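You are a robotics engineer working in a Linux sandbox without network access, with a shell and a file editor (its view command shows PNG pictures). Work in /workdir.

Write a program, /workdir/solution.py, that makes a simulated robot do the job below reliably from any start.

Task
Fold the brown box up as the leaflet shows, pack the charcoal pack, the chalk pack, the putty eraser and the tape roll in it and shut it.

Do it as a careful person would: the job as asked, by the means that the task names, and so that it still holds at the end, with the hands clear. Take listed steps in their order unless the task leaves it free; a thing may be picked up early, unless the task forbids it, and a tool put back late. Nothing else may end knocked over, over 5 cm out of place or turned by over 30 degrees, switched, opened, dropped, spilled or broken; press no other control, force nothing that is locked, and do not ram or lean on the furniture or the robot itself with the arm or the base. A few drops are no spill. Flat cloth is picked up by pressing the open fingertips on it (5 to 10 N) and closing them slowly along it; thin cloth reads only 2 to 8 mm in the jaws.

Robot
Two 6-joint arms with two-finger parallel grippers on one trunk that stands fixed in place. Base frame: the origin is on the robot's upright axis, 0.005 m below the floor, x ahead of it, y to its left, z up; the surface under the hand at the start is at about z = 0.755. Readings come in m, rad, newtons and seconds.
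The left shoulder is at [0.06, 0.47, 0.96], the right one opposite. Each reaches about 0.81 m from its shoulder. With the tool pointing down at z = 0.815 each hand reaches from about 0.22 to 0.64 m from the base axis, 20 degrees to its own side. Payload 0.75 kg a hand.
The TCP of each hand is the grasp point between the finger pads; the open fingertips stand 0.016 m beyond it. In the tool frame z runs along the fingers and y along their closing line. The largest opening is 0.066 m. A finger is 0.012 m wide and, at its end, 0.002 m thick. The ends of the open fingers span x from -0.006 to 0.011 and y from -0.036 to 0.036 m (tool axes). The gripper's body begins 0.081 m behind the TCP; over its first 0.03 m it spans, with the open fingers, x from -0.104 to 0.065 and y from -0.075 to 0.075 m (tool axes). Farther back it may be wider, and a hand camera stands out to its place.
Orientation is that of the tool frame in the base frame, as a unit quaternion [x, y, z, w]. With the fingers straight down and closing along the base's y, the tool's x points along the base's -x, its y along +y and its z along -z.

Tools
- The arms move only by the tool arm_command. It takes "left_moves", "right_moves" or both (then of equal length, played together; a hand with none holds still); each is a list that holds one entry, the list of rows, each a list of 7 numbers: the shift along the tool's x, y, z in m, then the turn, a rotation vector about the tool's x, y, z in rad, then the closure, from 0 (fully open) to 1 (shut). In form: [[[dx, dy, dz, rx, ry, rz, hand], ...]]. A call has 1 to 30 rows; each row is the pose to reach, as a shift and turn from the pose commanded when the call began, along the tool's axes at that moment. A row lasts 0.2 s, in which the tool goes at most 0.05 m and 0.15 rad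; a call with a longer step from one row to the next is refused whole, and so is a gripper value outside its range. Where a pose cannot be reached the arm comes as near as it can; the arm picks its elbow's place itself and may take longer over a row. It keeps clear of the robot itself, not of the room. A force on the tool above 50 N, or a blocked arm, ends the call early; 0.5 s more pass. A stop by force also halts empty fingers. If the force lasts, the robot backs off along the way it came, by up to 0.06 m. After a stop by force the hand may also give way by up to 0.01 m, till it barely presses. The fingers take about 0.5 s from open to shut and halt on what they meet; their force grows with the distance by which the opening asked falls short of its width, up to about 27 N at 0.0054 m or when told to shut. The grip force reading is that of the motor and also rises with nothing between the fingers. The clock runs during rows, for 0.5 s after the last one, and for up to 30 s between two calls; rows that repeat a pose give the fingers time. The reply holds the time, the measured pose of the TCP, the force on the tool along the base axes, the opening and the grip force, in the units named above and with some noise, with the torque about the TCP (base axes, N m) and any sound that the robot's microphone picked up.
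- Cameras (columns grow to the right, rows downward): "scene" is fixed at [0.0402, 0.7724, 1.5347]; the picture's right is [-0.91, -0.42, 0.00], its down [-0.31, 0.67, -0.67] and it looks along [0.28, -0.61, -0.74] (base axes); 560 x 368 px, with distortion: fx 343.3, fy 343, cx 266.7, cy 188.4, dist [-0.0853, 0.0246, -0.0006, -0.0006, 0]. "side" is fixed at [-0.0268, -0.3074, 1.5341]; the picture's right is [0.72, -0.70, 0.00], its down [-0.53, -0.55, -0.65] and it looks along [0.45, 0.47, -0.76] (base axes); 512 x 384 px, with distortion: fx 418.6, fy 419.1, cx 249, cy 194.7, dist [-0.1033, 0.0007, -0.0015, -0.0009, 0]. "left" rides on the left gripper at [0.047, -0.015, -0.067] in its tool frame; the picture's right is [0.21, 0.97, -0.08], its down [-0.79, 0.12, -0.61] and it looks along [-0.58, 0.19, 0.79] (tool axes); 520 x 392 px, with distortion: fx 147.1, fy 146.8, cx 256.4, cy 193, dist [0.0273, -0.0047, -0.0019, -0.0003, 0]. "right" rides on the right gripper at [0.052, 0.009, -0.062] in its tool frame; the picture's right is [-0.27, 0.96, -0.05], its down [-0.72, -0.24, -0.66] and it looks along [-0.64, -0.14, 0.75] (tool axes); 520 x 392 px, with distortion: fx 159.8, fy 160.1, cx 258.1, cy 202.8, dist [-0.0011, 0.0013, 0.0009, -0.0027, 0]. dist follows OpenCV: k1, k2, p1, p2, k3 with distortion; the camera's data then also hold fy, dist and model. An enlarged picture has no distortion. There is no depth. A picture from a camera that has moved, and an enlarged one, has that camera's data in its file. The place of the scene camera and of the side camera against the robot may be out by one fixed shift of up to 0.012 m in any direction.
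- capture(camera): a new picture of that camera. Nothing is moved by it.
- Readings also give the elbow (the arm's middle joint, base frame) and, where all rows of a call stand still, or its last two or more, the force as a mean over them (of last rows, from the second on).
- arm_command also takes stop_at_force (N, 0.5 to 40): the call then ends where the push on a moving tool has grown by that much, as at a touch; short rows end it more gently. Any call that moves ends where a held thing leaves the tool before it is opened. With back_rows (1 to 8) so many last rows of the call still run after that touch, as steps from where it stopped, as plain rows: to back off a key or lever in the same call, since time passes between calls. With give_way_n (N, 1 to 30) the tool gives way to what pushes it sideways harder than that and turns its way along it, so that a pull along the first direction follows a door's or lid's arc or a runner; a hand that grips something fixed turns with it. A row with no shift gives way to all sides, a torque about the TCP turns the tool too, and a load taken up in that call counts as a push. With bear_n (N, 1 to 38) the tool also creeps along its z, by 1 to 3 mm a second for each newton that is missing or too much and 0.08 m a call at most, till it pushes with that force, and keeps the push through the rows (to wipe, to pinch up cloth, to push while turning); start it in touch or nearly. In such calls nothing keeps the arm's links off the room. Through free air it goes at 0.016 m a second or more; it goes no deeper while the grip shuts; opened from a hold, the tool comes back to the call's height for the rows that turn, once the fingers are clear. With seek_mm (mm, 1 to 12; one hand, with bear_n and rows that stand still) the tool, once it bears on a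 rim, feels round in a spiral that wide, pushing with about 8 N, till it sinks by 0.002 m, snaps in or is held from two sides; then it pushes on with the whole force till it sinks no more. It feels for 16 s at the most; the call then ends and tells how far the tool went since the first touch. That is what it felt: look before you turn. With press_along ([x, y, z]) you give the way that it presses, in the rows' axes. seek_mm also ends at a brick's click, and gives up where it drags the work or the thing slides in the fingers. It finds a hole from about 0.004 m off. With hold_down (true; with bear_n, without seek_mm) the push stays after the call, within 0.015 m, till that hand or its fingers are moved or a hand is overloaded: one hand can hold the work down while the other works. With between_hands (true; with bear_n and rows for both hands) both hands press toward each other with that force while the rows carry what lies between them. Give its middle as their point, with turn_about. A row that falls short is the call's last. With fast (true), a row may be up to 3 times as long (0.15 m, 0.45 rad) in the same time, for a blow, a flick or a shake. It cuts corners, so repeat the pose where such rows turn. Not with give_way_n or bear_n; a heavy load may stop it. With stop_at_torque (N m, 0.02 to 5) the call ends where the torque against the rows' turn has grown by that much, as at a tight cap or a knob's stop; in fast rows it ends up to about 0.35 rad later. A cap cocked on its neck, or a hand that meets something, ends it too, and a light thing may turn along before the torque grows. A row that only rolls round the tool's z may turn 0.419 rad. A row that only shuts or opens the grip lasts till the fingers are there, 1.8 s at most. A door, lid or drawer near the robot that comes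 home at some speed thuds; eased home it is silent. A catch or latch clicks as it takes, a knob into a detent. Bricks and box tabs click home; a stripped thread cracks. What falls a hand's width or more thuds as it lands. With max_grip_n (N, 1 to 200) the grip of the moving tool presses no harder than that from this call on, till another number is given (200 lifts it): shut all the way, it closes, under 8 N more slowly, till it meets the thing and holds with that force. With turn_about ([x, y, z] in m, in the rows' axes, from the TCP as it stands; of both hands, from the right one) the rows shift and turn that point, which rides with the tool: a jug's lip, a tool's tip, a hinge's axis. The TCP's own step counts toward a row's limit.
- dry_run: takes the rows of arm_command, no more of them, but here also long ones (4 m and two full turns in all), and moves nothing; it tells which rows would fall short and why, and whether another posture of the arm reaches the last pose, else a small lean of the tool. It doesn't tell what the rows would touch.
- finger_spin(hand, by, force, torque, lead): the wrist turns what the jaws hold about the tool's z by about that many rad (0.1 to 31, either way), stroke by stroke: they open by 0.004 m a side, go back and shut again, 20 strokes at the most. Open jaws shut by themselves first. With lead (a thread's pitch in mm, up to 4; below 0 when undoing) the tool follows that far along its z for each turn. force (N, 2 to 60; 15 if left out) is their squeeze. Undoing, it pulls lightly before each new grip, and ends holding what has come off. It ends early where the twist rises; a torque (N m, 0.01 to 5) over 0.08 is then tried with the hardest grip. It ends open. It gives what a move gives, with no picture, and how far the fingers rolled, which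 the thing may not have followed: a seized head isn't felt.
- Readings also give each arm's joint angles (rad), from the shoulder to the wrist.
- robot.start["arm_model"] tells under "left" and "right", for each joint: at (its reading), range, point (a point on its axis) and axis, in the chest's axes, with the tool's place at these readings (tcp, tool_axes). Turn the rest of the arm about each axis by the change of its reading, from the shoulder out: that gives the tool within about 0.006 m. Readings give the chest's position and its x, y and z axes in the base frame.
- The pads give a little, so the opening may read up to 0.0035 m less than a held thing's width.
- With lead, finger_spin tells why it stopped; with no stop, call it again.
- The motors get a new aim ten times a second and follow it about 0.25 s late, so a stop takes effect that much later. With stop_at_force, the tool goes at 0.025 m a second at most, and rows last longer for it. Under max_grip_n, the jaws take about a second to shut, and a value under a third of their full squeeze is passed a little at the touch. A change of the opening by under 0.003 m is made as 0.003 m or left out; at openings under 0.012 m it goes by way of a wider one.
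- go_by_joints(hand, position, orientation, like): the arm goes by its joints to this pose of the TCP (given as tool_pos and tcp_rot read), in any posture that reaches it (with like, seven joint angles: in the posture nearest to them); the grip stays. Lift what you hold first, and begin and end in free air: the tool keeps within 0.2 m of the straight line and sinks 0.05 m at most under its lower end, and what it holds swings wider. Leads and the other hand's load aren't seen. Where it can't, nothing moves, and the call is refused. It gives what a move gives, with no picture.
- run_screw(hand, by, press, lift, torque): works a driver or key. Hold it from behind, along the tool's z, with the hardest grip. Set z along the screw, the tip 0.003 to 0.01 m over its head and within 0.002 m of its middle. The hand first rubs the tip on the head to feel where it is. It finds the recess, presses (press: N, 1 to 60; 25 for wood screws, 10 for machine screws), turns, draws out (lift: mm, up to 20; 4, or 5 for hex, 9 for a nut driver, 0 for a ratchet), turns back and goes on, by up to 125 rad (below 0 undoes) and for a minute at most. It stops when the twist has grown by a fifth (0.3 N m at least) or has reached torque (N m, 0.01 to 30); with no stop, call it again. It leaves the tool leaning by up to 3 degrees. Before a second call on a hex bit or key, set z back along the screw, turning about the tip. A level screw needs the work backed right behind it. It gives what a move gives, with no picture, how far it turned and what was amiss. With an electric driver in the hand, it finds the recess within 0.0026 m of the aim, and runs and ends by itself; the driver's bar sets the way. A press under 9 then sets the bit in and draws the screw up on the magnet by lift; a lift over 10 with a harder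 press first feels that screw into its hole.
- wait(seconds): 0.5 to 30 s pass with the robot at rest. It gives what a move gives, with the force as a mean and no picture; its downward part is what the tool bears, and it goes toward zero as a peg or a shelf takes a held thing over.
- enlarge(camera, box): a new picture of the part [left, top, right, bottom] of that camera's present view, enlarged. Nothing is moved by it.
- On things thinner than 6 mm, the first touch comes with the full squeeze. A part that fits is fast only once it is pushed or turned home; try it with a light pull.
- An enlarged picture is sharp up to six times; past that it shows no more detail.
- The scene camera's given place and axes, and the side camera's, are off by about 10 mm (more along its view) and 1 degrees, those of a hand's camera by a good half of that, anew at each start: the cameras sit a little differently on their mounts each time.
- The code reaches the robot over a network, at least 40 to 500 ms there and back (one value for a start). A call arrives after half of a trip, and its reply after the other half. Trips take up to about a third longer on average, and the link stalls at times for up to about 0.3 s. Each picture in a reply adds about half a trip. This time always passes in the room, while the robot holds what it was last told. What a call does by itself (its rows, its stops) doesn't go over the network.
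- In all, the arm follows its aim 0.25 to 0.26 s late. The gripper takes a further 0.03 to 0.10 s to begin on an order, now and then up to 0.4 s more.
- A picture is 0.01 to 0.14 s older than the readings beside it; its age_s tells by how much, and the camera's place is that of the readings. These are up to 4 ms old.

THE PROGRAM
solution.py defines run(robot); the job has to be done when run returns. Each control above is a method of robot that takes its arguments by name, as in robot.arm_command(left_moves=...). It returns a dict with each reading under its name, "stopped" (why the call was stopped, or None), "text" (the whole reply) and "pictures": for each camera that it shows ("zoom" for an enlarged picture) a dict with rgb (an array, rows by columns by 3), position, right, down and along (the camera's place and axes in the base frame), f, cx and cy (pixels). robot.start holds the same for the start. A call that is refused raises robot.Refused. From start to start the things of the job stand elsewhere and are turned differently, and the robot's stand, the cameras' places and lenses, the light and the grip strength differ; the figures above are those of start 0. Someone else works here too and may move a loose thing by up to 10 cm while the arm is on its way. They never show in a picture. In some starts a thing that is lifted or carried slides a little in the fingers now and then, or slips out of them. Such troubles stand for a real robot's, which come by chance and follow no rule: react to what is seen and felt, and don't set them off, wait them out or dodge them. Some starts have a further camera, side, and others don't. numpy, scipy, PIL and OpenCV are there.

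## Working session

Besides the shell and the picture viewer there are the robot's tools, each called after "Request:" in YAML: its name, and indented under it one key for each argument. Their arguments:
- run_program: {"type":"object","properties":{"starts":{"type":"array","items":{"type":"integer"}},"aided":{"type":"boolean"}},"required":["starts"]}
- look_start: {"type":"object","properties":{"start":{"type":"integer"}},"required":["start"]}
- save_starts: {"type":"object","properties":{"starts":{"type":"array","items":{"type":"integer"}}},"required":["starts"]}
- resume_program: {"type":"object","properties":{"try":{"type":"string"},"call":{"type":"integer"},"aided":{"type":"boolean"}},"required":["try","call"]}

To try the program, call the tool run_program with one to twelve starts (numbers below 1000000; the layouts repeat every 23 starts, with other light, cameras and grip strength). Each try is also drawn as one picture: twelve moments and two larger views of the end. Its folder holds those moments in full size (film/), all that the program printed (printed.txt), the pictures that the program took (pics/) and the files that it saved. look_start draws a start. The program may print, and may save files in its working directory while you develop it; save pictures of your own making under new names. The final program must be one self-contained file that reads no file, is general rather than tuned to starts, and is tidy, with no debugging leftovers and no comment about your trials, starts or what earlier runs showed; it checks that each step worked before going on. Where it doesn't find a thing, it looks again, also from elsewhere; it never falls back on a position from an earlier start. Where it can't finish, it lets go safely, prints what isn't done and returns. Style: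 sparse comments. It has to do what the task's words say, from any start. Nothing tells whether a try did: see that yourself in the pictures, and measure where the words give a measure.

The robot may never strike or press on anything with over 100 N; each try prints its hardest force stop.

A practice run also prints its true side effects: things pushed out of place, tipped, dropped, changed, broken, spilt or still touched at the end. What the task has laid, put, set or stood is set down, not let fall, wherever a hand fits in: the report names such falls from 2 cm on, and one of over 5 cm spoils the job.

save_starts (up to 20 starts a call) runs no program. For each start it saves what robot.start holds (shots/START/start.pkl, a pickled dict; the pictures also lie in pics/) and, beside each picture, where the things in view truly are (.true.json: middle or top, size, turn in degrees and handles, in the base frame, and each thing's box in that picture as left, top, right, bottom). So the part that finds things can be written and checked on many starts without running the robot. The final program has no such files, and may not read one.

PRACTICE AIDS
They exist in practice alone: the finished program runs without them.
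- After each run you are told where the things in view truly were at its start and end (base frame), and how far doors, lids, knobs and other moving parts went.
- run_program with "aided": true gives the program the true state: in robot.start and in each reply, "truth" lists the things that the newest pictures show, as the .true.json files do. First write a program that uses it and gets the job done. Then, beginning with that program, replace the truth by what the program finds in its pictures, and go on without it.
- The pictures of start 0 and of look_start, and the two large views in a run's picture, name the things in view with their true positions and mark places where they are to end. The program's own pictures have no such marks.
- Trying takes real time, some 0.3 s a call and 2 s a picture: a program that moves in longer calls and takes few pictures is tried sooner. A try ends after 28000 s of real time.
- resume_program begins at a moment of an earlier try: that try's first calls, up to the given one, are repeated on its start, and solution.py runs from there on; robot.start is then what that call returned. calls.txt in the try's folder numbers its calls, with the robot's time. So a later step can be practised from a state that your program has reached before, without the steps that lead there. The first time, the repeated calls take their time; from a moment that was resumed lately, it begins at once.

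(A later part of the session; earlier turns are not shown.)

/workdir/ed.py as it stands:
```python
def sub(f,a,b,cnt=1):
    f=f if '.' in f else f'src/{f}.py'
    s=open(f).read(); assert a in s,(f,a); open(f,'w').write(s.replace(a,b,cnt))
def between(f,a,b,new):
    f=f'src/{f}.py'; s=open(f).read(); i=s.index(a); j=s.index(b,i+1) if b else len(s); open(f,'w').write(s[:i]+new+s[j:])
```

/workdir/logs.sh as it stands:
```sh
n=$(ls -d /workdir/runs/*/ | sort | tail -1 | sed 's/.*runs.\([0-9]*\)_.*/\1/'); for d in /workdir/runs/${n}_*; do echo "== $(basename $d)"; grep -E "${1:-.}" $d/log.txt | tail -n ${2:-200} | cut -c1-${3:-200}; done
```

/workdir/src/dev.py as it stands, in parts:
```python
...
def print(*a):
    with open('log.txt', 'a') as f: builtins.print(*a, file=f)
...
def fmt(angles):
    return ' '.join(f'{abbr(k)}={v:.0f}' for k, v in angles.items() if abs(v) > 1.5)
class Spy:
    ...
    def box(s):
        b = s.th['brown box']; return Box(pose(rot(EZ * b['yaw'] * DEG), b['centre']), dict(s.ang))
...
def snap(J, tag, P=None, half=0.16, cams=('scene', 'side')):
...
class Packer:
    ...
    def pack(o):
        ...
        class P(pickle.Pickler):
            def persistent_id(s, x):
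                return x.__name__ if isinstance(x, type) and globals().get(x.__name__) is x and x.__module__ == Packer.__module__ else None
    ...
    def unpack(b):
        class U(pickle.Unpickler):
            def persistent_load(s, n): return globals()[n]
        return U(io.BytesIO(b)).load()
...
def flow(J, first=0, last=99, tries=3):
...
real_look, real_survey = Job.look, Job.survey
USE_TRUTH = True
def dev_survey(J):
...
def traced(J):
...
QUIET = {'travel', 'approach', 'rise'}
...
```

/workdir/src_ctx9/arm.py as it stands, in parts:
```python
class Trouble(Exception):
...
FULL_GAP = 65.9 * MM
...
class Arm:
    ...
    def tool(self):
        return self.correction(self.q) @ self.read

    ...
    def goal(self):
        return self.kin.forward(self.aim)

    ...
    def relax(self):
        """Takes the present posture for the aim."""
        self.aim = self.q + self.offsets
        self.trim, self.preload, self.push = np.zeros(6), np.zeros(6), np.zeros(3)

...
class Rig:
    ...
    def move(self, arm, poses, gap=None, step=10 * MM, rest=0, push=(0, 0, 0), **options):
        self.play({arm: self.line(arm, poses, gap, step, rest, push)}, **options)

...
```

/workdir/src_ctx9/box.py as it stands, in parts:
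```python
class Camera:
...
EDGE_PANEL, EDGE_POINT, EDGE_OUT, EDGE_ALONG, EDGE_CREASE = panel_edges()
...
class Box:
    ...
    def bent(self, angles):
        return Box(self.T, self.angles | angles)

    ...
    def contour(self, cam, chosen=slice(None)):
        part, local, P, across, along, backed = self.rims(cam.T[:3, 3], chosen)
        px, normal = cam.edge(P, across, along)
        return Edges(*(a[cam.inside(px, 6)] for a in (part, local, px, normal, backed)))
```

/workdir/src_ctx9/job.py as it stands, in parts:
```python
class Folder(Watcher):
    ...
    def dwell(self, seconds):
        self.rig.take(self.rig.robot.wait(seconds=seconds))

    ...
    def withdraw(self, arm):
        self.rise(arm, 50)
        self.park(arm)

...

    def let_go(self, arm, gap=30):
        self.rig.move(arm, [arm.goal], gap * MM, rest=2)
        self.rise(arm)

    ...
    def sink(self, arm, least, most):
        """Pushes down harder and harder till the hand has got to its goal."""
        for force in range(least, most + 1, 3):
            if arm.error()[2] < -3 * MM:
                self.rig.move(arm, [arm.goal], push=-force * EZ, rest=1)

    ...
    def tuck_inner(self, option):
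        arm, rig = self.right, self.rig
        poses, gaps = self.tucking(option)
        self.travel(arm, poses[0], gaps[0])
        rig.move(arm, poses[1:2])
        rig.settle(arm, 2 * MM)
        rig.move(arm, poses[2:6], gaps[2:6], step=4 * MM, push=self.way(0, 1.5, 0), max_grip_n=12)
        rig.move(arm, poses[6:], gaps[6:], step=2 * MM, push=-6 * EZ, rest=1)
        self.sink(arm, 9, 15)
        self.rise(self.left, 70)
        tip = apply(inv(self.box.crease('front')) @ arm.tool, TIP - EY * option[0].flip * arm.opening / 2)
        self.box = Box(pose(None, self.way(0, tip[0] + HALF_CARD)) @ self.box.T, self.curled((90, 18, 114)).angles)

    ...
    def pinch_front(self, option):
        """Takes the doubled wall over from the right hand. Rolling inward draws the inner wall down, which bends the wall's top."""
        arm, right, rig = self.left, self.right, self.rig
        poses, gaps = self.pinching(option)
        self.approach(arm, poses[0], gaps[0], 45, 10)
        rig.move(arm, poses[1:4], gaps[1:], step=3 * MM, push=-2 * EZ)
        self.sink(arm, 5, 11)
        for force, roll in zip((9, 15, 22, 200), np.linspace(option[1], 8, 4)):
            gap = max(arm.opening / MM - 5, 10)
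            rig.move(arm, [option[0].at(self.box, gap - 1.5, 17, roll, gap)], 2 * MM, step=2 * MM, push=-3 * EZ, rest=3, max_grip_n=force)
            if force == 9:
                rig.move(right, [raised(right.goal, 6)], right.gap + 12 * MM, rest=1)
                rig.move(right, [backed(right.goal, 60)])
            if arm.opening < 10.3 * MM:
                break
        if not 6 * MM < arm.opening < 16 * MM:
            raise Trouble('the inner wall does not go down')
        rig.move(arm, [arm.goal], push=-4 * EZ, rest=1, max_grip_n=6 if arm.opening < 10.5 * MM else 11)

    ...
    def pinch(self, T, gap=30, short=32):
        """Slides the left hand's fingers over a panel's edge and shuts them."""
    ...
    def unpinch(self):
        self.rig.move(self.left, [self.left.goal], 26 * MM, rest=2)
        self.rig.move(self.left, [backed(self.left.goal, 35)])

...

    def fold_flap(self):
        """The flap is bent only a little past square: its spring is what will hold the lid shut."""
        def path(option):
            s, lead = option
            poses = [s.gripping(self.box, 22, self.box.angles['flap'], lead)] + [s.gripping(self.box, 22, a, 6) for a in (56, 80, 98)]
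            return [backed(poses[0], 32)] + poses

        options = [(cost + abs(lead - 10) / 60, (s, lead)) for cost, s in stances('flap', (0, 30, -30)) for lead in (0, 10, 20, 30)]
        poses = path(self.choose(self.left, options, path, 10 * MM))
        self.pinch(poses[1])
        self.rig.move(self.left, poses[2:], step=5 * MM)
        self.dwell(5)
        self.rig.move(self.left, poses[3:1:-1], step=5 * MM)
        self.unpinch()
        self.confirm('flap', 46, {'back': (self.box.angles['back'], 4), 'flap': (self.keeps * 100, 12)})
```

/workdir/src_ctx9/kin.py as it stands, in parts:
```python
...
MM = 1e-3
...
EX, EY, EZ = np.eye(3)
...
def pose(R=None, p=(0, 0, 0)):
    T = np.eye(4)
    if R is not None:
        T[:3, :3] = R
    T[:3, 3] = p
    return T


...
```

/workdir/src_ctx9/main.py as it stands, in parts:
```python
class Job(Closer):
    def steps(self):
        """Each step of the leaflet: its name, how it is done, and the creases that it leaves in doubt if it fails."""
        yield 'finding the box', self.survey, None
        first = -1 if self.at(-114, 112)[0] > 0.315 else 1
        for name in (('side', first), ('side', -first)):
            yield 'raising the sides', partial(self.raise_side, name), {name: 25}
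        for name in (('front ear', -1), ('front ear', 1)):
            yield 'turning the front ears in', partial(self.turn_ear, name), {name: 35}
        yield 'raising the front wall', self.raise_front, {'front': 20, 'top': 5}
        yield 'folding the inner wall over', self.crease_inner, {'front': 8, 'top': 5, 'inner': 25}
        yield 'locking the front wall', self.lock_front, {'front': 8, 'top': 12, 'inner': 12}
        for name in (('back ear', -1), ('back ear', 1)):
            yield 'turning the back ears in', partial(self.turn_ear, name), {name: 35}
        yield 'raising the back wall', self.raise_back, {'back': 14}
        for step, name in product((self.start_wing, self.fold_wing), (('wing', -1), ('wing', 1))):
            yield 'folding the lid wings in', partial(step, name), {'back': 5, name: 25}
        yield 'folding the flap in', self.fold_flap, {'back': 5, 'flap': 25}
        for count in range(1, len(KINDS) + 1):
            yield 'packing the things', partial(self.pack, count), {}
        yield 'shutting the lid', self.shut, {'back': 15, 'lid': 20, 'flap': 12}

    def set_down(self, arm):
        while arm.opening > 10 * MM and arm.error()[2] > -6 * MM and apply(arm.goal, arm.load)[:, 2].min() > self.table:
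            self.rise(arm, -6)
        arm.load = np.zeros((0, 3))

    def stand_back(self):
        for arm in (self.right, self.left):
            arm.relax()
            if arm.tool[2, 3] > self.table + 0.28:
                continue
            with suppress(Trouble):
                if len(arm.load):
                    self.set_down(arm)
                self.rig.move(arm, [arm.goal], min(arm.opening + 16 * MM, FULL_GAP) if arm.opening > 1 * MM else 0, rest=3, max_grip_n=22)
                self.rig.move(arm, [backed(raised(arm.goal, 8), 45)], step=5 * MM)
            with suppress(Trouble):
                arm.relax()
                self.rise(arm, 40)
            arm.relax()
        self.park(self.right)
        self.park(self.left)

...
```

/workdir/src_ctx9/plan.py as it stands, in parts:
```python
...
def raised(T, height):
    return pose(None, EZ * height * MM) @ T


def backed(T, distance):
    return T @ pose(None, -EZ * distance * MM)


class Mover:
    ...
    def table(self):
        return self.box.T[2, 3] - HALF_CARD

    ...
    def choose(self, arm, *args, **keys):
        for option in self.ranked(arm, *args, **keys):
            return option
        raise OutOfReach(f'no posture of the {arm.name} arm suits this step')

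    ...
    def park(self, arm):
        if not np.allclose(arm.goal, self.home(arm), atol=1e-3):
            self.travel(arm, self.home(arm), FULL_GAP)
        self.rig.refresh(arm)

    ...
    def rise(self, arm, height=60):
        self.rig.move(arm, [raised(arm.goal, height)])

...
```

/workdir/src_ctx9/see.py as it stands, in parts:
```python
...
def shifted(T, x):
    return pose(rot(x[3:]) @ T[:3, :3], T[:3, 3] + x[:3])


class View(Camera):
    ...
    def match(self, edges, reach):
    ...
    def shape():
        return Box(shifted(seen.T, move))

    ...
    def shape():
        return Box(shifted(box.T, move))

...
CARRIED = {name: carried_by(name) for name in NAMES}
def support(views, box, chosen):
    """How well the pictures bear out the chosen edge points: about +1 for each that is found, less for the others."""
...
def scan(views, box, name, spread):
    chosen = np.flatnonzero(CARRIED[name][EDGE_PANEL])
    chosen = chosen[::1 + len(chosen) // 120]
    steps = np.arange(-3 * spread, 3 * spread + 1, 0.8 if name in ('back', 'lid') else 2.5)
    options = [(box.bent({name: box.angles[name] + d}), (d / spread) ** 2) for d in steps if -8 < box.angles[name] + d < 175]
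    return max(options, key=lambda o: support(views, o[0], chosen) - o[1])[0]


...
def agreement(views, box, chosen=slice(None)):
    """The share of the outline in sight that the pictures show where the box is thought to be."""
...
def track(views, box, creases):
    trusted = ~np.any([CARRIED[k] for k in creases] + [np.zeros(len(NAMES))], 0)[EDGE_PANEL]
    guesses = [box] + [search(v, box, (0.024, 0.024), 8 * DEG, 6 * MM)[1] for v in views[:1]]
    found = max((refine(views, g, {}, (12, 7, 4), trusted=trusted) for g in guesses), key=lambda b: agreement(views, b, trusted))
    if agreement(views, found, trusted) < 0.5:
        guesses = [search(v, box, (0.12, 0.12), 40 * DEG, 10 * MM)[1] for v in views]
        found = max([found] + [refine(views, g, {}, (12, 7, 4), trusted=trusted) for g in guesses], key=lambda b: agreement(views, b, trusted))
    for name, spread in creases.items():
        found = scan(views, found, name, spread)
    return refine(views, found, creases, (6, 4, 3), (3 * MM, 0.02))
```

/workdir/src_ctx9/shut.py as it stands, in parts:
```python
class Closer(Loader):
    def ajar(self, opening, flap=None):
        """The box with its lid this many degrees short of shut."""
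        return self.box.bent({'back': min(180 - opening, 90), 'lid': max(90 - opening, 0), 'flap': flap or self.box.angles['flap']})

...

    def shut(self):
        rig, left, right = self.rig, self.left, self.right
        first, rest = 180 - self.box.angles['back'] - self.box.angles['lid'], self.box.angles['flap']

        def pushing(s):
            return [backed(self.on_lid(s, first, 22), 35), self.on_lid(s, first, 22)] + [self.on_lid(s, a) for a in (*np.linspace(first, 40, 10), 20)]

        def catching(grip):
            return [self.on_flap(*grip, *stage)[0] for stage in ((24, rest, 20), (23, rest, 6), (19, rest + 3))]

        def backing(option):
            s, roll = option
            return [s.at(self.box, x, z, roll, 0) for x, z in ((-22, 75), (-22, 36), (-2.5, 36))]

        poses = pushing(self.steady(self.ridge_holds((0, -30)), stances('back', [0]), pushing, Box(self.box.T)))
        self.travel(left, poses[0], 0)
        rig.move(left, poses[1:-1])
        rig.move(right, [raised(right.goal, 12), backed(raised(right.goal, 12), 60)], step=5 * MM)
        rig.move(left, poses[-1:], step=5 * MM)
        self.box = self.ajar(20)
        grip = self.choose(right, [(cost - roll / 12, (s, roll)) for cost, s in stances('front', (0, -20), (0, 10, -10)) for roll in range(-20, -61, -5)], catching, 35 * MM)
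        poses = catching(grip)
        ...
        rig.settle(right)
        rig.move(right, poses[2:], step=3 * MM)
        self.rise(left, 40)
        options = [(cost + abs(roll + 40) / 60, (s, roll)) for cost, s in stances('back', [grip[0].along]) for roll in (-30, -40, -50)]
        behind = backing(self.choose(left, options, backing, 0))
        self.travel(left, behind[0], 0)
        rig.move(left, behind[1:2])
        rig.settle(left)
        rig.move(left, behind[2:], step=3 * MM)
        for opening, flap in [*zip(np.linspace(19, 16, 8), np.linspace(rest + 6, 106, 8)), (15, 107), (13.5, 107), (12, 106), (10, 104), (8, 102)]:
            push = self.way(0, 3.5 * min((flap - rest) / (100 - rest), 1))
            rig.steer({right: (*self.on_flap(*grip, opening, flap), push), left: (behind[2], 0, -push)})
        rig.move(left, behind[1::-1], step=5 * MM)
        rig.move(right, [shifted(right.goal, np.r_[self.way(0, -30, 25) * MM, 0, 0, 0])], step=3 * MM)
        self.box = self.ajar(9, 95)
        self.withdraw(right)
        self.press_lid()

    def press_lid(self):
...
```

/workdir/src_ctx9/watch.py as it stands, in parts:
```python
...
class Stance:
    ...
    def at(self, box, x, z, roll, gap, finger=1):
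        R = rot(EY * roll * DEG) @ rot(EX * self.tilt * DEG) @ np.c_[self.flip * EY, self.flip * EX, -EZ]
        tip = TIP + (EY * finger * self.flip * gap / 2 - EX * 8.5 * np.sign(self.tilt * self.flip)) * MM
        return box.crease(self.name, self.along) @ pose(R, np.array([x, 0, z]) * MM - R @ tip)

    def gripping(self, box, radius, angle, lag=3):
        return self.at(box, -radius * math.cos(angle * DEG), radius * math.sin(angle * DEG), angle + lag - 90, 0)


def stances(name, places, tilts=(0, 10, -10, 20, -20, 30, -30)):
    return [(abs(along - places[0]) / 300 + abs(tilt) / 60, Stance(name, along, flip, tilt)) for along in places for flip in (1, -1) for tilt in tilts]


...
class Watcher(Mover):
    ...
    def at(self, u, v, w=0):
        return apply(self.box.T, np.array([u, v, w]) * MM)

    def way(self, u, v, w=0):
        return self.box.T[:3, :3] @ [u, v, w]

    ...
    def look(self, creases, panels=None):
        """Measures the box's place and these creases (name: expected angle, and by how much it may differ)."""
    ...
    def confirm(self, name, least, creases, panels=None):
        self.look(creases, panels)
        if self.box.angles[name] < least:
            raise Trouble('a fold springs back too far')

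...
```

```bash
cd /workdir && sed -n '1,/^def calibrate/p' src/see.py; sed -n '/^def scan/,/^def track/p' src/see.py | head -60; grep -n "^def \|^class " src/see.py
```

```text
TOUCH_SPREAD = 0.5 * MM


def pick(edges, which):
    return Edges(*(a[which] for a in edges))


def shifted(T, x):
    return pose(rot(x[3:]) @ T[:3, :3], T[:3, 3] + x[:3])


class View(Camera):
    def __init__(self, picture, mount, arm=None, blockers=()):
        super().__init__(picture)
        self.given, self.mount, self.arm, self.blockers = self.T, mount, arm, blockers
        self.q = arm.q.copy() if arm else None
        self.slack = np.zeros(6)
        self.place()

    def place(self):
        self.T = (self.arm.correction(self.q) if self.arm else pose()) @ self.given @ small(self.mount) @ small(self.slack)
        return self.T

    def sees(self, points):
        eye = self.T[:3, 3]
        ways, free = units(points - eye), self.inside(self.project(points))
        for *centre, radius in self.blockers:
            offset = centre - eye
            if offset @ self.T[:3, 2] > radius:
                free &= ways @ offset < math.sqrt(offset @ offset - radius ** 2)
        return free

    def responses(self, edges, reach):
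        """Strength of a card edge at each pixel step along the normals, and whether the colours there suit one."""
        spots = edges.px[:, None] + np.arange(-reach - 5, reach + 6)[None, :, None] * edges.normal[:, None]
        log = sample(self.log, spots)
        red, blue, warmth = log[..., 0], np.exp(log[..., 2]), log[..., 0] - log[..., 2]
        rise = (blue[:, 6:-4] - blue[:, 4:-6]) / np.maximum(blue[:, 7:-3], blue[:, 3:-7])
        cools = np.maximum(warmth[:, :-10], warmth[:, 3:-7]) - warmth[:, 7:-3] > 0.1
        lit = red > math.log(85)
        backed = edges.backed[:, None]
        strength = np.where(backed, np.abs(red[:, 6:-4] - red[:, 4:-6]), rise)
        return strength, lit[:, :-10] & self.inside(spots[:, 5:-5], 4) & (strength > 0.06) & np.where(backed, lit[:, 10:], cools)

    def match(self, edges, reach):
        if len(edges.px) == 0:
            return edges
        g, ok = self.responses(edges, reach)
        ok[:, [0, -1]] = False
        ok[:, 1:-1] &= (g[:, 1:-1] >= g[:, :-2]) & (g[:, 1:-1] > g[:, 2:])
        score = ok * np.minimum(g, 0.15) * np.exp(-0.5 * (np.arange(-reach, reach + 1) / reach) ** 2)
        i = np.flatnonzero(ok.any(1))
        j = score[i].argmax(1)
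        a, b, c = g[i, j - 1], g[i, j], g[i, j + 1]
        shift = j - reach + 0.5 * (a - c) / np.minimum(a - 2 * b + c, -1e-6)
        return pick(edges, i)._replace(px=edges.px[i] + shift[:, None] * edges.normal[i])


def search(view, box, span, turn, step):
    """Tries shifts and turns of the box for the strongest card-to-table contrast along its outline."""
    _, _, P, across, _, backed = box.rims(view.T[:3, 3], slice(None, None, 6))
    centre = box.T[:3, 3]
    P, across = P[~backed] - centre, across[~backed] * max(0.7 * step, 3 * MM)
    xs, ys = (np.arange(-round(s / step), round(s / step) + 1) * step for s in span)
    shifts = np.stack(np.meshgrid(xs, ys, [0.0]), -1).reshape(-1, 1, 3)
    warmth, best = view.log[..., 0] - view.log[..., 2], (-1.0, box)
    for yaw in np.arange(-round(turn / step / 4), round(turn / step / 4) + 1) * step * 4:
        px = view.project(np.vstack([P - across, P + across]) @ rot(EZ * yaw).T + centre + shifts)
        inner, outer = np.split(np.where(view.inside(px), sample(warmth, px), np.nan), 2, 1)
        score = np.nan_to_num(np.clip((inner - outer) / 0.15, -1, 1)).mean(1)
        if score.max() > best[0]:
            best = score.max(), Box(shifted(box.T, np.r_[shifts[score.argmax(), 0], 0, 0, yaw]), box.angles)
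    return best


def adjust(views, matches, shape, unknowns, reach, touches=(), rounds=3):
    """Gauss-Newton on matched edge points. unknowns: (array, spread) pairs on which shape() and the views' places depend."""
    sigma = np.concatenate([s for _, s in unknowns])
    starts = np.cumsum([0] + [len(s) for _, s in unknowns])

    def twists(place, arrays):
        base, out = np.linalg.inv(place()), np.zeros(place().shape[:-2] + (6, len(sigma)))
        for (x, _), first in zip(unknowns, starts):
            for k in range(len(x) if any(x is a for a in arrays) else 0):
                x[k] += 1e-6
                D = place() @ base / 1e-6
                x[k] -= 1e-6
                out[..., first + k] = np.concatenate([D[..., :3, 3], D[..., [2, 0, 1], [1, 2, 0]]], -1)
        place()
        return out

    owned = [[v.slack, v.mount] + ([v.arm.offsets] if v.arm else []) for v in views]
    shaping = [x for x, _ in unknowns if not any(x is a for own in owned for a in own)]
    for _ in range(rounds):
        H = np.diag(sigma ** -2.0)
        b = np.concatenate([x for x, _ in unknowns]) / sigma ** 2
        frames, moves = shape().frames(), twists(lambda: shape().frames(), shaping)
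        for view, own, m in zip(views, owned, matches):
            if len(m.px) < 8:
                continue
            P = placed(frames[m.part], m.local)
            px = view.project(P)
            r = np.sum((px - m.px) * m.normal, 1)
            g = np.stack([np.sum((view.project(P + 1e-6 * e) - px) * m.normal, 1) for e in np.eye(3)], 1) / 1e-6
            J = np.einsum('ni,nik->nk', np.c_[g, np.cross(P, g)], (moves - twists(view.place, own))[m.part])
            w = np.where(m.backed, 0.25, 1) / (1 + (4 * r / reach) ** 2) / max(4, min(reach, 10) ** 2 / 2)
            H += J.T @ (J * w[:, None])
            b += J.T @ (w * r)
        for arm, q, read in touches:
            P = apply(arm.correction(q), read)
            J = np.r_[EZ, np.cross(P, EZ)] @ (twists(lambda: arm.correction(q), [arm.offsets]) - moves[0]) / TOUCH_SPREAD
            H += np.outer(J, J)
            b += J * (P[2] - frames[0, 2, 3] - HALF_CARD) / TOUCH_SPREAD
        for (x, _), step in zip(unknowns, np.split(np.linalg.solve(H, b), starts[1:-1])):
            x -= step
        for view in views:
            view.place()


def outline(view, box):
    edges = box.contour(view)
    return pick(edges, ~edges.backed)


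def lone_match(view, box):
    """Finds the flat blank's outline in one picture whose place is only roughly known."""
    _, seen = search(view, box, (0.08, 0.08), 10 * DEG, 8 * MM)
    move = np.zeros(6)

    def shape():
        return Box(shifted(seen.T, move))

    for reach in (14, 9, 6, 4):
        match = view.match(outline(view, shape()), reach)
        adjust([view], [match], shape, [(move, np.array([.015, .015, .015, .05, .05, .05]))], reach)
    match = view.match(outline(view, shape()), 2)
    return pick(match, slice(None if len(match.px) > 60 else 0))


def calibrate(views, box, touches=()):
def scan(views, box, name, spread):
    chosen = np.flatnonzero(CARRIED[name][EDGE_PANEL])
    chosen = chosen[::1 + len(chosen) // 120]
    steps = np.arange(-3 * spread, 3 * spread + 1, 0.8 if name in ('back', 'lid') else 2.5)
    options = [(box.bent({name: box.angles[name] + d}), (d / spread) ** 2) for d in steps if -8 < box.angles[name] + d < 175]
    return max(options, key=lambda o: support(views, o[0], chosen) - o[1])[0]


def refine(views, box, creases, reaches, drift=(8 * MM, 0.05), trusted=slice(None)):
    """Fits the box's place on the table and the named creases (name: spread in degrees) to the pictures."""
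    move, bend = np.zeros(3), np.zeros(len(creases))

    def shape():
        return Box(shifted(box.T, np.r_[move[:2], 0, 0, 0, move[2]]), box.angles | {k: box.angles[k] + d / DEG for k, d in zip(creases, bend)})

    unknowns = [(move, np.array(drift)[[0, 0, 1]]), (bend, np.array(list(creases.values())) * DEG)]
    unknowns += [(v.slack, np.repeat([0.6 * MM, 0.004] if v.arm else [0.4 * MM, 0.0005], 3)) for v in views]
    for reach in reaches:
        edges = [shape().contour(v, trusted) for v in views]
        adjust(views, [v.match(pick(e, ~e.backed | (reach < 5)), reach) for v, e in zip(views, edges)], shape, unknowns, reach)
    return shape()


def agreement(views, box, chosen=slice(None)):
    """The share of the outline in sight that the pictures show where the box is thought to be."""
    found = expected = 0
    for view in views:
        edges = box.contour(view, chosen)
        edges = pick(edges, ~edges.backed & view.sees(placed(box.frames()[edges.part], edges.local)))
        found, expected = found + len(view.match(edges, 2).px), expected + len(edges.px)
    return found / max(expected, 30)


def track(views, box, creases):
6:def pick(edges, which):
10:def shifted(T, x):
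14:class View(Camera):
61:def search(view, box, span, turn, step):
78:def adjust(views, matches, shape, unknowns, reach, touches=(), rounds=3):
122:def outline(view, box):
127:def lone_match(view, box):
142:def calibrate(views, box, touches=()):
166:def carried_by(name):
175:def support(views, box, chosen):
186:def scan(views, box, name, spread):
194:def refine(views, box, creases, reaches, drift=(8 * MM, 0.05), trusted=slice(None)):
209:def agreement(views, box, chosen=slice(None)):
219:def track(views, box, creases):
```

```bash
cd /workdir && sed -n '/^def carried_by/,/^def scan/p' src/see.py; sed -n '/^class Box/,$p' src/box.py
```

```text
def carried_by(name):
    def above(n):
        return n is not None and (n == name or above(PANELS[n][0]))
    return np.array([above(n) for n in NAMES])


CARRIED = {name: carried_by(name) for name in NAMES}


def support(views, box, chosen):
    """How well the pictures bear out the chosen edge points: about +1 for each that is found, less for the others."""
    total = 0.0
    for view in views:
        edges = box.contour(view, chosen)
        if len(edges.px):
            g, ok = view.responses(edges, 1)
            total += np.sum(((np.minimum(g, 0.2) * ok).max(1) / 0.2 - 0.15) * np.where(edges.backed, 0.5, 1))
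    return total


def scan(views, box, name, spread):
class Box:
    """Pose of the base panel and the angle of each crease in degrees."""

    def __init__(self, T, angles=None):
        self.T = T
        self.angles = dict.fromkeys(NAMES, 0.0) | (angles or {})

    def bent(self, angles):
        return Box(self.T, self.angles | angles)

    def frames(self):
        out = {None: self.T}
        for name, (parent, point, axis, _) in PANELS.items():
            out[name] = out[parent] @ turn_about(point, axis * self.angles[name] * DEG)
        return np.array([out[n] for n in NAMES])

    def point(self, name, u, v, w=0):
        return apply(self.frames()[NAMES.index(name)], np.array([u, v, w]) * MM)

    def crease(self, name, along=0.0):
        """Frame on a crease: x into the parent panel, z out of its inner face; the panel folds about +y."""
        parent, point, axis, _ = PANELS[name]
        return self.frames()[NAMES.index(parent)] @ pose(np.c_[np.cross(axis, EZ), axis, EZ], point + np.abs(axis) * along * MM)

    def crossings(self, eye, points, frames, level=0.0):
        """Per panel, where the line from the eye through each point meets it: 1 at the point, inf for a miss."""
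        R = frames[:, :3, :3]
        origin = np.einsum('pi,pij->pj', eye - frames[:, :3, 3], R)[:, None]
        way = (points - eye) @ R
        t = (level - origin[..., 2]) / np.where(np.abs(way[..., 2]) < 1e-9, 1e-9, way[..., 2])
        hit = panel_at(origin[..., :2] + t[..., None] * way[..., :2]) == np.arange(len(R))[:, None]
        return np.where(hit & (t > 0), t, np.inf)

    def rims(self, eye, chosen=slice(None)):
        """Edge points that the eye sees: panel, place on it, place in the room, outward step, if card lies behind."""
        frames, part = self.frames(), EDGE_PANEL[chosen]
        F = frames[part]
        P = placed(F, EDGE_POINT[chosen])
        out, along = (np.einsum('nij,nj->ni', F[:, :3, :3], d[chosen]) for d in (EDGE_OUT, EDGE_ALONG))
        across = units(np.cross(P - eye, along))
        across *= np.where(np.sum(across * out, 1) < 0, -1, 1)[:, None]
        own = np.einsum('nji,nj->ni', F[:, :3, :3], across)
        local = EDGE_POINT[chosen] + HALF_CARD * np.where(EDGE_CREASE[chosen, None], own, np.sign(own) * EZ)
        P = placed(F, local)
        probe = P + 0.7 * MM * across
        t = np.minimum(self.crossings(eye, probe, frames, HALF_CARD), self.crossings(eye, probe, frames, -HALF_CARD))
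        t[part, np.arange(len(part))] = np.inf
        seen = t.min(0) > 1
        backed = np.isfinite(self.crossings(eye, P[seen] + 6 * MM * across[seen], frames).min(0))
        return part[seen], local[seen], P[seen], across[seen], along[seen], backed

    def contour(self, cam, chosen=slice(None)):
        part, local, P, across, along, backed = self.rims(cam.T[:3, 3], chosen)
        px, normal = cam.edge(P, across, along)
        return Edges(*(a[cam.inside(px, 6)] for a in (part, local, px, normal, backed)))
```

```bash
cd /workdir && cat src/pack.py
```

```text
BEARINGS = np.array([rot(EZ * a * DEG) @ EX for a in range(0, 180, 15)])
Slot = namedtuple('Slot', 'cost arm grip place low high')


def extent(thing, T):
    """Where the thing, placed at T, begins and ends along each of the bearings."""
    half = thing.size[0] / 2 if thing.round else np.abs(BEARINGS @ T[:3, :3]) @ thing.size / 2
    return BEARINGS @ T[:3, 3] - half, BEARINGS @ T[:3, 3] + half


def apart(low, high, other_low, other_high):
    return np.maximum(low - other_high, other_low - high).max(-1)


def width_in(thing, grip):
    across = np.abs(grip[:2, 1])
    skew = 0 if thing.round else math.atan2(across.min(), across.max())
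    return thing.size[across.argmax()] / math.cos(skew) + 17 * MM * math.tan(skew)


def grips(thing, skews):
    """Hand poses in the thing's own frame, each with a cost."""
    for turn, skew, pitch, roll in product(range(0, 360, 30 if thing.round else 90), skews, range(-56, 57, 8), (0, 7, -7, 14, -14, 20, -20)):
        R = rot(EZ * (turn + skew) * DEG) @ rot(EY * pitch * DEG) @ rot(EX * roll * DEG) @ np.diag([-1., 1, -1])
        width = width_in(thing, R)
        height = 2.5 * MM + 8.5 * MM * abs(R[2, 0]) + (width / 2 + 5 * MM) * abs(R[2, 1])
        if width < 60 * MM and width * abs(R[2, 1]) < thing.size[2] - 6 * MM:
            tip = R[:, 2] * [6 * MM, 6 * MM, 0] + EZ * (height - thing.size[2] / 2)
            yield (pitch / 45) ** 2 + (roll / 12) ** 2 + abs(skew) / 10, pose(R, tip - R @ TIP)


class Loader(Folder):
    moves, fresh = (), False

    def extent_in_box(self, name):
        return extent(self.things[name], inv(self.box.T) @ self.things[name].T)

    def packed(self, name):
        low, high = self.extent_in_box(name)
        return (low[[0, 6]] > -81 * MM).all() and (high[[0, 6]] < [81 * MM, 93 * MM]).all()

    def lone_clearance(self, arm):
        other = self.other(arm)
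        return self.clearance_test(arm, True, beside=[other.solve(self.home(other))])

    def finger_room(self, name, T):
        """How far to open round a thing, and the room that this leaves between the fingertips and anything else."""
        width = width_in(self.things[name], inv(self.things[name].T) @ T)

        def room(slack):
            tips = apply(T, np.array([(x * MM, f * (width / 2 + slack), 10 * MM) for x in (-6, 2, 11) for f in (-1, 1)]))
            return min([slack] + [t.distance(tips).min() - 4 * MM for k, t in self.things.items() if k != name])

        slack = max(np.minimum(np.arange(3, 12) * MM, (FULL_GAP - width) / 2), key=room)
        return width + 2 * slack, room(slack)

    def slots(self, name, skews):
        """For places in the box, the best way to bring the thing there in one grip."""
        thing, found, holds = self.things[name], [], []
        tests = {arm: self.lone_clearance(arm) for arm in (self.left, self.right)}
        walls = self.box.frames()[1:], PANEL_LOW[1:], PANEL_HIGH[1:]
        for cost, grip in grips(thing, skews):
            T, gap = thing.T @ grip, width_in(thing, grip) + 10 * MM
            hand = apply(grip, SPHERES[:, :3] + np.outer(SPHERES[:, 4] * gap, EY))
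            for arm, test in tests.items():
                ease = self.ease(arm, [T, raised(T, 60)], gap, test)
                if ease > 0 and (solid_distance(*walls, apply(thing.T, hand)) > SPHERES[:, 3]).all():
                    cramped = 0.4 * max(0, 5 - self.finger_room(name, T)[1] / MM)
                    holds.append((cost + cramped - 0.5 * ease, arm, grip, hand, grip[:3, 3] - grip[:3, 2] * arm.kin.HAND, arm.kin.shoulder))
        if not holds:
            return found
        costs, arms, poses, hands, wrists, shoulders = map(np.array, zip(*sorted(holds, key=lambda hold: hold[0])))
        for u, v, yaw in product(range(-50, 51, 10), range(-58, 73, 10), range(0, 360, 60 if thing.round else 15)):
            place = pose(rot(EZ * yaw * DEG), [u * MM, v * MM, HALF_CARD + thing.size[2] / 2])
            (low, high), there = extent(thing, place), self.box.T @ place
            if low[[0, 6]].min() < -76 * MM or high[0] > 76 * MM or high[6] > 85 * MM:
                continue
            within = np.flatnonzero(np.linalg.norm(apply(there, wrists) - shoulders, axis=1) < 0.592)[:60]
            room = solid_distance(*walls, apply(there, hands[within].reshape(-1, 3))).reshape(-1, len(SPHERES)) - SPHERES[:, 3]
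            for i in within[room.min(1) > 3 * MM][:8]:
                if self.ease(arms[i], [there @ poses[i], raised(there @ poses[i], 60)], 0, tests[arms[i]]) > 0.2:
                    found.append(Slot(costs[i], arms[i], poses[i], place, low, high))
                    break
        return found

    def arrange(self, repack):
        """A slot for each thing within reach, well apart from the others. To repack is to move things that are in the way."""
        slots = {}
        for name in self.things:
            stay = [Slot(-3.0, None, None, None, *self.extent_in_box(name))] if self.packed(name) else []
            moves = [] if stay and not repack else self.slots(name, [0]) or self.slots(name, (12, -12, 24, -24))
            slots |= {name: stay + moves} if stay + moves else {}
        tables = {name: [np.array([s[i] for s in found]) for i in (0, 4, 5)] for name, found in slots.items()}
        best = math.inf, {}
        for _ in range(500):
            plan, shares = {}, {}
            for noise, name in product((2, 0, 0), self.chance.permutation(list(slots))):
                cost, low, high = tables[name]
                crowding = sum(np.maximum(20 - apart(low, high, s.low, s.high) / MM, 0) ** 2 / 40 for k, s in plan.items() if k != name) + 0 * cost
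                i = np.argmin(cost + crowding + self.chance.uniform(0, noise, len(cost)))
                plan[name], shares[name] = slots[name][i], cost[i] + crowding[i] / 2
            best = min(best, (sum(shares.values()), plan), key=lambda b: b[0])
        return sorted([(str(name), slot) for name, slot in best[1].items() if slot.arm], key=lambda move: move[1].cost)

    def viable(self, name, slot):
        poses = [T @ slot.grip for T in (self.things[name].T, self.box.T @ slot.place)]
        return (all(self.ease(slot.arm, [T, raised(T, 60)], 0, self.lone_clearance(slot.arm)) > 0 for T in poses)
                and self.finger_room(name, poses[0])[1] > 0
                and all(apart(slot.low, slot.high, *self.extent_in_box(k)) > 5 * MM for k in self.things if k != name))

    def next_move(self):
        for attempt in range(3):
            self.moves = self.arrange(attempt == 2) if attempt else self.moves
            for i, move in enumerate(self.moves):
                if self.viable(*move):
                    return self.moves.pop(i)
        raise OutOfReach('no hand can bring the remaining things into the box')

    def pick_up(self, name, slot):
        arm, rig, thing = slot.arm, self.rig, self.things[name]
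        self.park(self.other(arm))
        self.travel(arm, raised(thing.T @ slot.grip, 55), FULL_GAP)
        seen, clearness = fit_thing([self.snapshot(arm)], name, thing, self.box, 20)
        if clearness < 0.5 or np.linalg.norm((inv(thing.T) @ seen.T)[:3, 3]) > 9 * MM:
            raise Trouble(f'the {name} is no longer there')
        thing.T = blend(thing.T, seen.T, 0.7)
        T, width = thing.T @ slot.grip, width_in(thing, slot.grip)
        gap = self.finger_room(name, T)[0]
        rig.move(arm, [raised(T, 24)], gap, rest=2)
        rig.settle(arm, axes=(1, 1, 0.5))
        rig.move(arm, [T], step=3 * MM)
        if arm.error()[2] > -8 * MM:
            rig.move(arm, [T], 0, rest=6, max_grip_n=10)
        if arm.gap or not thing.size[:2].min() - 8 * MM < arm.opening < width + 8 * MM:
            rig.move(arm, [T], gap, rest=2)
            raise Trouble(f'the {name} is not in the fingers')

    def transfer(self, name, slot):
        arm, rig = slot.arm, self.rig
        self.pick_up(name, slot)
        width = arm.opening
        self.rise(arm, 55)
        thing, T = self.things.pop(name), self.box.T @ slot.place @ slot.grip
        arm.load = apply(inv(slot.grip), -thing.outline())
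        if arm.opening > width - 8 * MM:
            self.approach(arm, raised(T, 1), 0, 60, 24)
        if arm.opening < width - 8 * MM:
            raise Trouble(f'the {name} slipped out of the fingers')
        rig.move(arm, [raised(T, -1)], push=-2 * EZ, rest=1)
        rig.move(arm, [raised(T, 1)], arm.opening + 11 * MM, rest=3)
        arm.load = np.zeros((0, 3))
        self.rise(arm, 65)
        self.things[name] = Thing(self.box.T @ slot.place, thing.size, thing.round)

    def pack(self, count):
        """Goes on until so many of the things lie in the box."""
        if not any(map(self.packed, self.things)):
            self.bring_to(PACK_STATION)
        for _ in range(5):
            if not self.fresh:
                self.look_for_things()
            self.fresh = sum(map(self.packed, self.things)) >= count
            if self.fresh:
                return
            self.far_limit = max(self.far_limit, *[t.T[0, 3] + 0.05 for t in self.things.values()])
            self.transfer(*self.next_move())
        raise Trouble('the things do not stay in the box')
```

```bash
cd /workdir && cat ed.py && PYTHONPATH=. python3 - <<'E'
from ed import *
sub('see', """    for name, spread in creases.items():
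        found = scan""", """    if creases.get('lid', 0) > 10:
        guesses = [scan(views, found.bent({'back': angle}), 'lid', creases['lid']) for angle in range(24, 91, 8)]
        found = max(guesses, key=lambda b: support(views, b, CARRIED['back'][EDGE_PANEL]))
    for name, spread in creases.items():
        found = scan""")
sub('shut', "    def shut(self):\n", '    def tuck_flap(self):\n        """The left hand brings the lid over and backs the box up, while the right one bends the flap in behind the front wall."""\n')
sub('shut', "((-22, 75), (-22, 36), (-2.5, 36))]", "((-22, 75), (-22, 36), (-2.5, 36), (120, 85), (120, 64), (120, 48))]")
sub('shut', "rig.move(left, behind[2:], step=3 * MM)", "rig.move(left, behind[2:3], step=3 * MM)")
sub('shut', """        rig.move(left, behind[1::-1], step=5 * MM)
        rig.move(right, [shifted(right.goal, np.r_[self.way(0, -30, 25) * MM, 0, 0, 0])], step=3 * MM)
        self.box = self.ajar(9, 95)
        self.withdraw(right)
        self.press_lid()
""", """        rig.move(right, [right.goal])
        rig.move(left, behind[1::-1] + behind[3:4], step=7 * MM)
        rig.move(left, behind[4:5], step=3 * MM)
        rig.move(right, [pose(None, self.way(0, v, w) * MM) @ right.goal for v, w in ((-8, 3), (-30, 20))], step=3 * MM)
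        rig.move(left, behind[5:], step=3 * MM, push=-4 * EZ)
        self.box = self.ajar(3, 90)
        self.withdraw(right)
        self.rise(left, 50)
""")
open('src/shut.py','a').write('''
    def shut(self):
        for _ in range(4):
            self.look({'back': (50, 3), 'lid': (45, 20), 'flap': (60, 25)}, ['base'])
            opening = 180 - self.box.angles['back'] - self.box.angles['lid']
            if opening < 2.5:
                return
            if opening > 10:
                if self.box.angles['flap'] < 46:
                    self.fold_flap()
                self.tuck_flap()
            self.press_lid()
        raise Trouble('the lid does not stay shut')
''')
sub('main', "self.shut, {'back': 15, 'lid': 20, 'flap': 12}", "self.shut, None")
between('job', "    def fold_flap(self):", None, '''    def fold_flap(self):
        """The flap is bent only a little past square: its spring is what will hold the lid shut."""
        back, lid, flap = (self.box.angles[k] for k in ('back', 'lid', 'flap'))

        def path(option):
            s, lead = option
            poses = [s.gripping(self.box.bent({'back': min(back, 36 + share * (back - 36)), 'lid': share * lid}), 22, angle, lag)
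                     for angle, lag, share in ((flap, lead, 1), (56, 6, 0.5), (80, 6, 0.2), (98, 6, 0))]
            return [backed(poses[0], 32)] + poses

        options = [(cost + abs(lead - 10) / 60, (s, lead)) for cost, s in stances('flap', (0, 30, -30)) for lead in (0, 10, 20, 30)]
        poses = path(self.choose(self.left, options, path, 10 * MM, self.box.bent({'back': min(back, 36), 'lid': 0})))
        self.pinch(poses[1])
        self.rig.move(self.left, poses[2:], step=5 * MM)
        self.dwell(5)
        self.rig.move(self.left, poses[3:1:-1], step=5 * MM)
        self.unpinch()
        self.confirm('flap', 46, {'back': (back, 4), 'lid': (lid / 2, 1 + abs(lid) / 3), 'flap': (self.keeps * 100, 12)})
''')
sub('job', "        self.sink(arm, 9, 15)\n", "        self.sink(arm, 9, 15 if option[1] > -40 else 9)\n")
sub('job', """                rig.move(right, [raised(right.goal, 6)], right.gap + 12 * MM, rest=1)
""", """                self.open_upward(right, right.gap + 12 * MM)
""")
sub('job', "    def let_go(self, arm, gap=30):", '''    def open_upward(self, arm, gap):
        """Takes the push off first, and keeps the lower fingertip of a leaning hand from meeting the table."""
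        self.rig.move(arm, [raised(arm.goal, 3)])
        self.rig.move(arm, [raised(arm.goal, abs((gap - arm.opening) * arm.goal[2, 1]) / 2 / MM + 1)], gap, step=3 * MM, rest=2, max_grip_n=22)

    def let_go(self, arm, gap=30):''')
between('main', "    def stand_back(self):", "    def persist", '''    def free_hand(self, arm):
        """Lets go and draws back slowly, as the fingers may be caught."""
        arm.relax()
        gap = min(arm.opening + (16 if len(arm.load) else 40) * MM, FULL_GAP) if arm.opening > 1 * MM else 0
        with suppress(Trouble):
            if len(arm.load):
                self.set_down(arm)
            self.open_upward(arm, gap)
        for back in (45, 20, 0, 0):
            arm.relax()
            try:
                return self.rig.move(arm, [raised(arm.goal, 8), backed(raised(arm.goal, 60 - back), back)], gap, step=3 * MM)
            except Stopped:
                gap *= 0.8
            except OutOfReach:
                pass

    def stand_back(self):
        for arm in (self.right, self.left):
            arm.relax()
            if arm.tool[2, 3] < self.table + 0.28:
                self.free_hand(arm)
        self.park(self.right)
        self.park(self.left)

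''')
E
cat > src/e2.py <<'E'
def experiment(J,rig,L,R,spy):
    traced(J); QUIET.update({'press_on','park','view_from','steer'})
    flow(J,20,20,1)
    J.stand_back(); J.dwell(20); snap(J,'end',J.at(0,0,50),0.16,('scene',)); print('#END',fmt(spy.ang))
E
sed -i 's/^USE_TRUTH = True/USE_TRUTH = False/' src/dev.py; python3 build.py src/e2.py runs/064_start3/ck_19.txt
```

```text
def sub(f,a,b,cnt=1):
    f=f if '.' in f else f'src/{f}.py'
    s=open(f).read(); assert a in s,(f,a); open(f,'w').write(s.replace(a,b,cnt))
def between(f,a,b,new):
    f=f'src/{f}.py'; s=open(f).read(); i=s.index(a); j=s.index(b,i+1) if b else len(s); open(f,'w').write(s[:i]+new+s[j:])
```

Request:
resume_program:
  try: "064_start3"
  call: 1044
  aided: true

```text
start 3: the program ran to its end; ended at 2492 s after 83 calls; force stops 0; side effects: none; picture: runs/070_start3/film.png
truly, at the start (base frame, m): brown box middle [0.51, 0.186, 0.755], turned -5.0 degrees; charcoal pack middle [0.556, -0.102, 0.769], turned -97.0 degrees; brown box inside top [0.511, 0.187, 0.756], turned -5.0 degrees; chalk pack middle [0.482, -0.124, 0.77], turned -99.0 degrees; putty eraser middle [0.417, -0.101, 0.769], turned -161.0 degrees; tape roll middle [0.329, -0.13, 0.77], turned 32.0 degrees; narrow green board middle [0.458, -0.114, 0.757], turned -83.0 degrees; red drape middle [0.437, -0.332, 0.772], its own corners [[0.405, -0.315, 0.754], [0.357, -0.383, 0.77], [0.509, -0.391, 0.754], [0.461, -0.243, 0.754]], 29% lying open; brown box inner wall middle [0.495, 0.016, 0.755], turned to 0.0 degrees (shut 90.0, open 0.0); brown box wall top middle [0.497, 0.041, 0.755], turned to -0.0 degrees (shut 90.0, open 0.0); brown box left front ear middle [0.386, 0.075, 0.755],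 turned to -0.0 degrees (shut 90.0, open 0.0); brown box front wall middle [0.5, 0.067, 0.755], turned to -0.0 degrees (shut 90.0, open 0.0); wooden tray middle [0.634, -0.342, 0.765], turned -92.0 degrees; brown box left side middle [0.397, 0.196, 0.755], turned to 0.0 degrees (shut 90.0, open 0.0); brown box right front ear middle [0.613, 0.054, 0.755], turned to -0.0 degrees (shut 90.0, open 0.0); brown box left back ear middle [0.408, 0.314, 0.755], turned to 0.0 degrees (shut 90.0, open 0.0)
truly, at the end (base frame, m): brown box middle [0.393, 0.063, 0.755], turned 7.0 degrees; charcoal pack middle [0.4, 0.095, 0.765], turned -128.0 degrees; brown box inside top [0.393, 0.064, 0.756], turned 7.0 degrees; chalk pack middle [0.425, 0.037, 0.765], turned -128.0 degrees; putty eraser middle [0.347, 0.007, 0.765], turned -67.0 degrees; tape roll middle [0.336, 0.108, 0.765], turned -92.0 degrees; brown box left back ear middle [0.316, 0.148, 0.777], turned to 89.4 degrees (shut 90.0, open 0.0); red drape middle [0.437, -0.332, 0.772], its own corners [[0.405, -0.315, 0.754], [0.357, -0.383, 0.77], [0.509, -0.391, 0.754], [0.461, -0.243, 0.754]], 29% lying open; brown box back wall middle [0.382, 0.16, 0.777], turned to 87.3 degrees (shut 90.0, open 0.0); brown box right back ear middle [0.448, 0.163, 0.777], turned to 89.4 degrees (shut 90.0, open 0.0); brown box lid middle [0.392, 0.07, 0.797], turned to 94.2 degrees (shut 90.0, open 0.0); brown box left lid wing middle [0.308, 0.057, 0.78], turned to 95.8 degrees (shut 90.0, open 0.0); brown box left side middle [0.302, 0.052, 0.777], turned to 89.4 degrees (shut 90.0, open 0.0); brown box left front ear middle [0.341, -0.037, 0.777], turned to 89.6 degrees (shut 90.0, open 0.0); brown box wall top middle [0.404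, -0.03, 0.8], turned to 80.9 degrees (shut 90.0, open 0.0); narrow green board middle [0.458, -0.114, 0.757], turned -83.0 degrees
truly, parts that move: brown box inner wall turns from 90 (shut) to 0 (open) degrees: 0 at the start, 0 to 98.1 on the way, 98.1 at the end; brown box wall top turns from 90 (shut) to 0 (open) degrees: -0 at the start, -0 to 80.9 on the way, 80.9 at the end; brown box left front ear turns from 90 (shut) to 0 (open) degrees: -0 at the start, -0 to 89.6 on the way, 89.6 at the end; brown box front wall turns from 90 (shut) to 0 (open) degrees: -0 at the start, -0 to 89.5 on the way, 89.4 at the end; brown box left side turns from 90 (shut) to 0 (open) degrees: 0 at the start, 0 to 89.4 on the way, 89.4 at the end; brown box right front ear turns from 90 (shut) to 0 (open) degrees: -0 at the start, -0 to 89.6 on the way, 89.6 at the end; brown box left back ear turns from 90 (shut) to 0 (open) degrees: 0 at the start, 0 to 90 on the way, 89.4 at the end; brown box lid flap turns from 90 (shut) to 0 (open) degrees: 58.5 at the start, 58.5 to 103.8 on the way, 85.4 at the end
```

```bash
cd /workdir && ./logs.sh . 70 190
```

```text
== 070_start3
#1050 LOOK [391,62] 6 d[0,0] a0.71 back=30(-1) lid=-1(+1) flap=60(-3)
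#1058 tuck_flap:17 l e[-1,3,-2] g12 [1.3,7.5,121.2] F[-11,11,1] o0.0 box [390,66,755] 6 t0 front=90 top=81 inner=98 lid=50 flap=58 fe-=90 w-=96 s+=90 w+=98
#1059 tuck_flap:18 r e[1,0,1] g19 [-1.2,-124.9,87.2] F[13,10,-11] o0.0 box [390,65,755] 6 t0 back=90
#1060 tuck_flap:19 l e[-2,0,-1] g13 [1.9,-9.6,86.4] F[-10,13,3] o0.0 box [391,68,755] 6 t0 lid=69
#1062 tuck_flap:24 r e[0,0,-3] g0 [-19.6,-80.9,120.6] F[-7,-8,4] o31.0 box [391,68,755] 6 t0 s-=89
#1063 tuck_flap:25 r e[2,0,3] g0 [-21.7,-81.0,114.9] F[4,3,7] o31.0 box [391,68,755] 6 t0 
#1064 tuck_flap:25 r e[-1,1,-1] g0 [-19.2,-82.4,118.5] F[-15,-12,-2] o31.0 box [391,68,755] 6 t0 
#1065 tuck_flap:25 r e[0,0,2] g0 [-19.8,-80.9,115.8] F[-13,-13,2] o31.0 box [391,68,755] 6 t0 
#1066 tuck_flap:26 r e[-1,-1,0] g0 [-19.3,-78.7,99.5] F[5,3,7] o31.0 box [391,68,755] 6 t0 
#1069 tuck_flap:31 l e[0,-1,1] g13 [-20.0,119.8,34.9] F[1,0,6] o0.0 box [391,69,755] 6 t0 be-=90 be+=90
#1070 tuck_flap:32 l e[0,2,-1] g13 [-20.1,116.8,37.3] F[-1,2,-9] o0.0 box [391,69,755] 6 t0 
#1071 tuck_flap:32 l e[0,1,0] g13 [-19.9,117.6,35.7] F[1,-3,4] o0.0 box [391,69,755] 6 t0 
#1072 tuck_flap:32 l e[1,-1,1] g12 [-20.8,119.8,35.0] F[5,-5,-8] o0.0 box [391,69,755] 6 t0 
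#1073 tuck_flap:33 l e[-1,-1,1] g13 [-19.0,99.8,35.3] F[-10,8,6] o0.0 box [391,69,755] 6 t0 
#1087 tuck_flap:37 r e[-6,8,1] g0 [-14.4,-75.6,56.4] F[-13,-11,3] o38.9 box [394,60,755] 7 t0 back=87 lid=86 flap=90
#1088 tuck_flap:38 l e[-2,-9,2] g12 [-17.6,-14.7,83.5] F[-9,11,4] o0.0 box [395,60,755] 7 t0 
#1089 tuck_flap:39 l e[-1,-8,3] g13 [-18.6,-15.4,61.4] F[1,-1,6] o0.0 box [395,60,755] 7 t0 
#1090 tuck_flap:40 r e[-10,4,0] g0 [-10.3,-101.6,78.1] F[15,15,-7] o38.9 box [395,59,755] 7 t0 
#1091 tuck_flap:41 l e[0,-9,3] g12 [-20.1,-14.5,45.1] F[3,-2,8] o0.0 box [393,62,755] 7 t0 lid=94 flap=85
#1120 LOOK [395,59] 7 d[1,0] a0.56 back=87(+1) lid=94(-4) flap=85(-25)
CHECKPOINT 20 call 1120
#1121 open_upward:2 l e[1,-1,1] g0 [3.4,-7.3,137.6] F[0,0,-8] o66.0 box [393,63,755] 7 t0 
#1122 open_upward:3 l e[1,0,0] g0 [3.4,-7.4,139.8] F[-1,0,-9] o66.0 box [393,63,755] 7 t0 
#1123 free_hand:11 l e[-1,0,3] g0 [4.5,-7.5,196.6] F[-12,15,-5] o66.0 box [393,63,755] 7 t0 
#END lid=94 top=81 w-=96 s-=89 flap=85 inner=98 fe-=90 front=89 be-=89 back=87 w+=98 s+=90 fe+=90 be+=89
CHECKPOINT end call 1127
```

```bash
cd /workdir && cat > ov.py <<'E'
# ov.py run/lookNNNN.pkl [t|e]  overlay of the true (t) or re-tracked (e) box
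from off import *
d=Packer.unpack(open(glob.glob('runs/'+sys.argv[1])[0],'rb').read())
def revive(vs):
    for v in vs:
        c=Camera(dict(rgb=v.rgb,position=[0,0,0],right=[1,0,0],down=[0,1,0],along=[0,0,1],f=1,cx=0,cy=0)); v.log=c.log
revive(d['views'])
box=d['true'] if sys.argv[2:]==['t'] else track(d['views'],d['guess'],d['creases'])
print(fmt(box.angles),[round(agreement([v],box),2) for v in d['views']])
ims=[]
for v in d['views']:
    im=v.rgb.copy(); e=box.contour(v); ok=set(map(tuple,v.match(e,2).local.round(5)))
    for p,b,l in zip(e.px,e.backed,e.local.round(5)): cv2.circle(im,tuple(int(round(x)) for x in p),1,(0,0,255) if b else (0,255,0) if tuple(l) in ok else (255,0,0),-1)
    ims.append(cv2.copyMakeBorder(im,0,400-im.shape[0],0,max(0,570-im.shape[1]),0)[:,:570] if im.shape[0]<=400 else cv2.resize(im,(570,400)))
while len(ims)%2: ims.append(ims[0]*0)
Image.fromarray(np.vstack([np.hstack(ims[i:i+2]) for i in range(0,len(ims),2)])).save('v/m.png')
E
python3 ov.py 070_start3/look1120.pkl
```

```text
Traceback (most recent call last):
  File "/workdir/ov.py", line 8, in <module>
    box=d['true'] if sys.argv[2:]==['t'] else track(d['views'],d['guess'],d['creases'])
                                              ~~~~~^^^^^^^^^^^^^^^^^^^^^^^^^^^^^^^^^^^^
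  File "<string>", line 728, in track
TypeError: '>' not supported between instances of 'tuple' and 'int'
```

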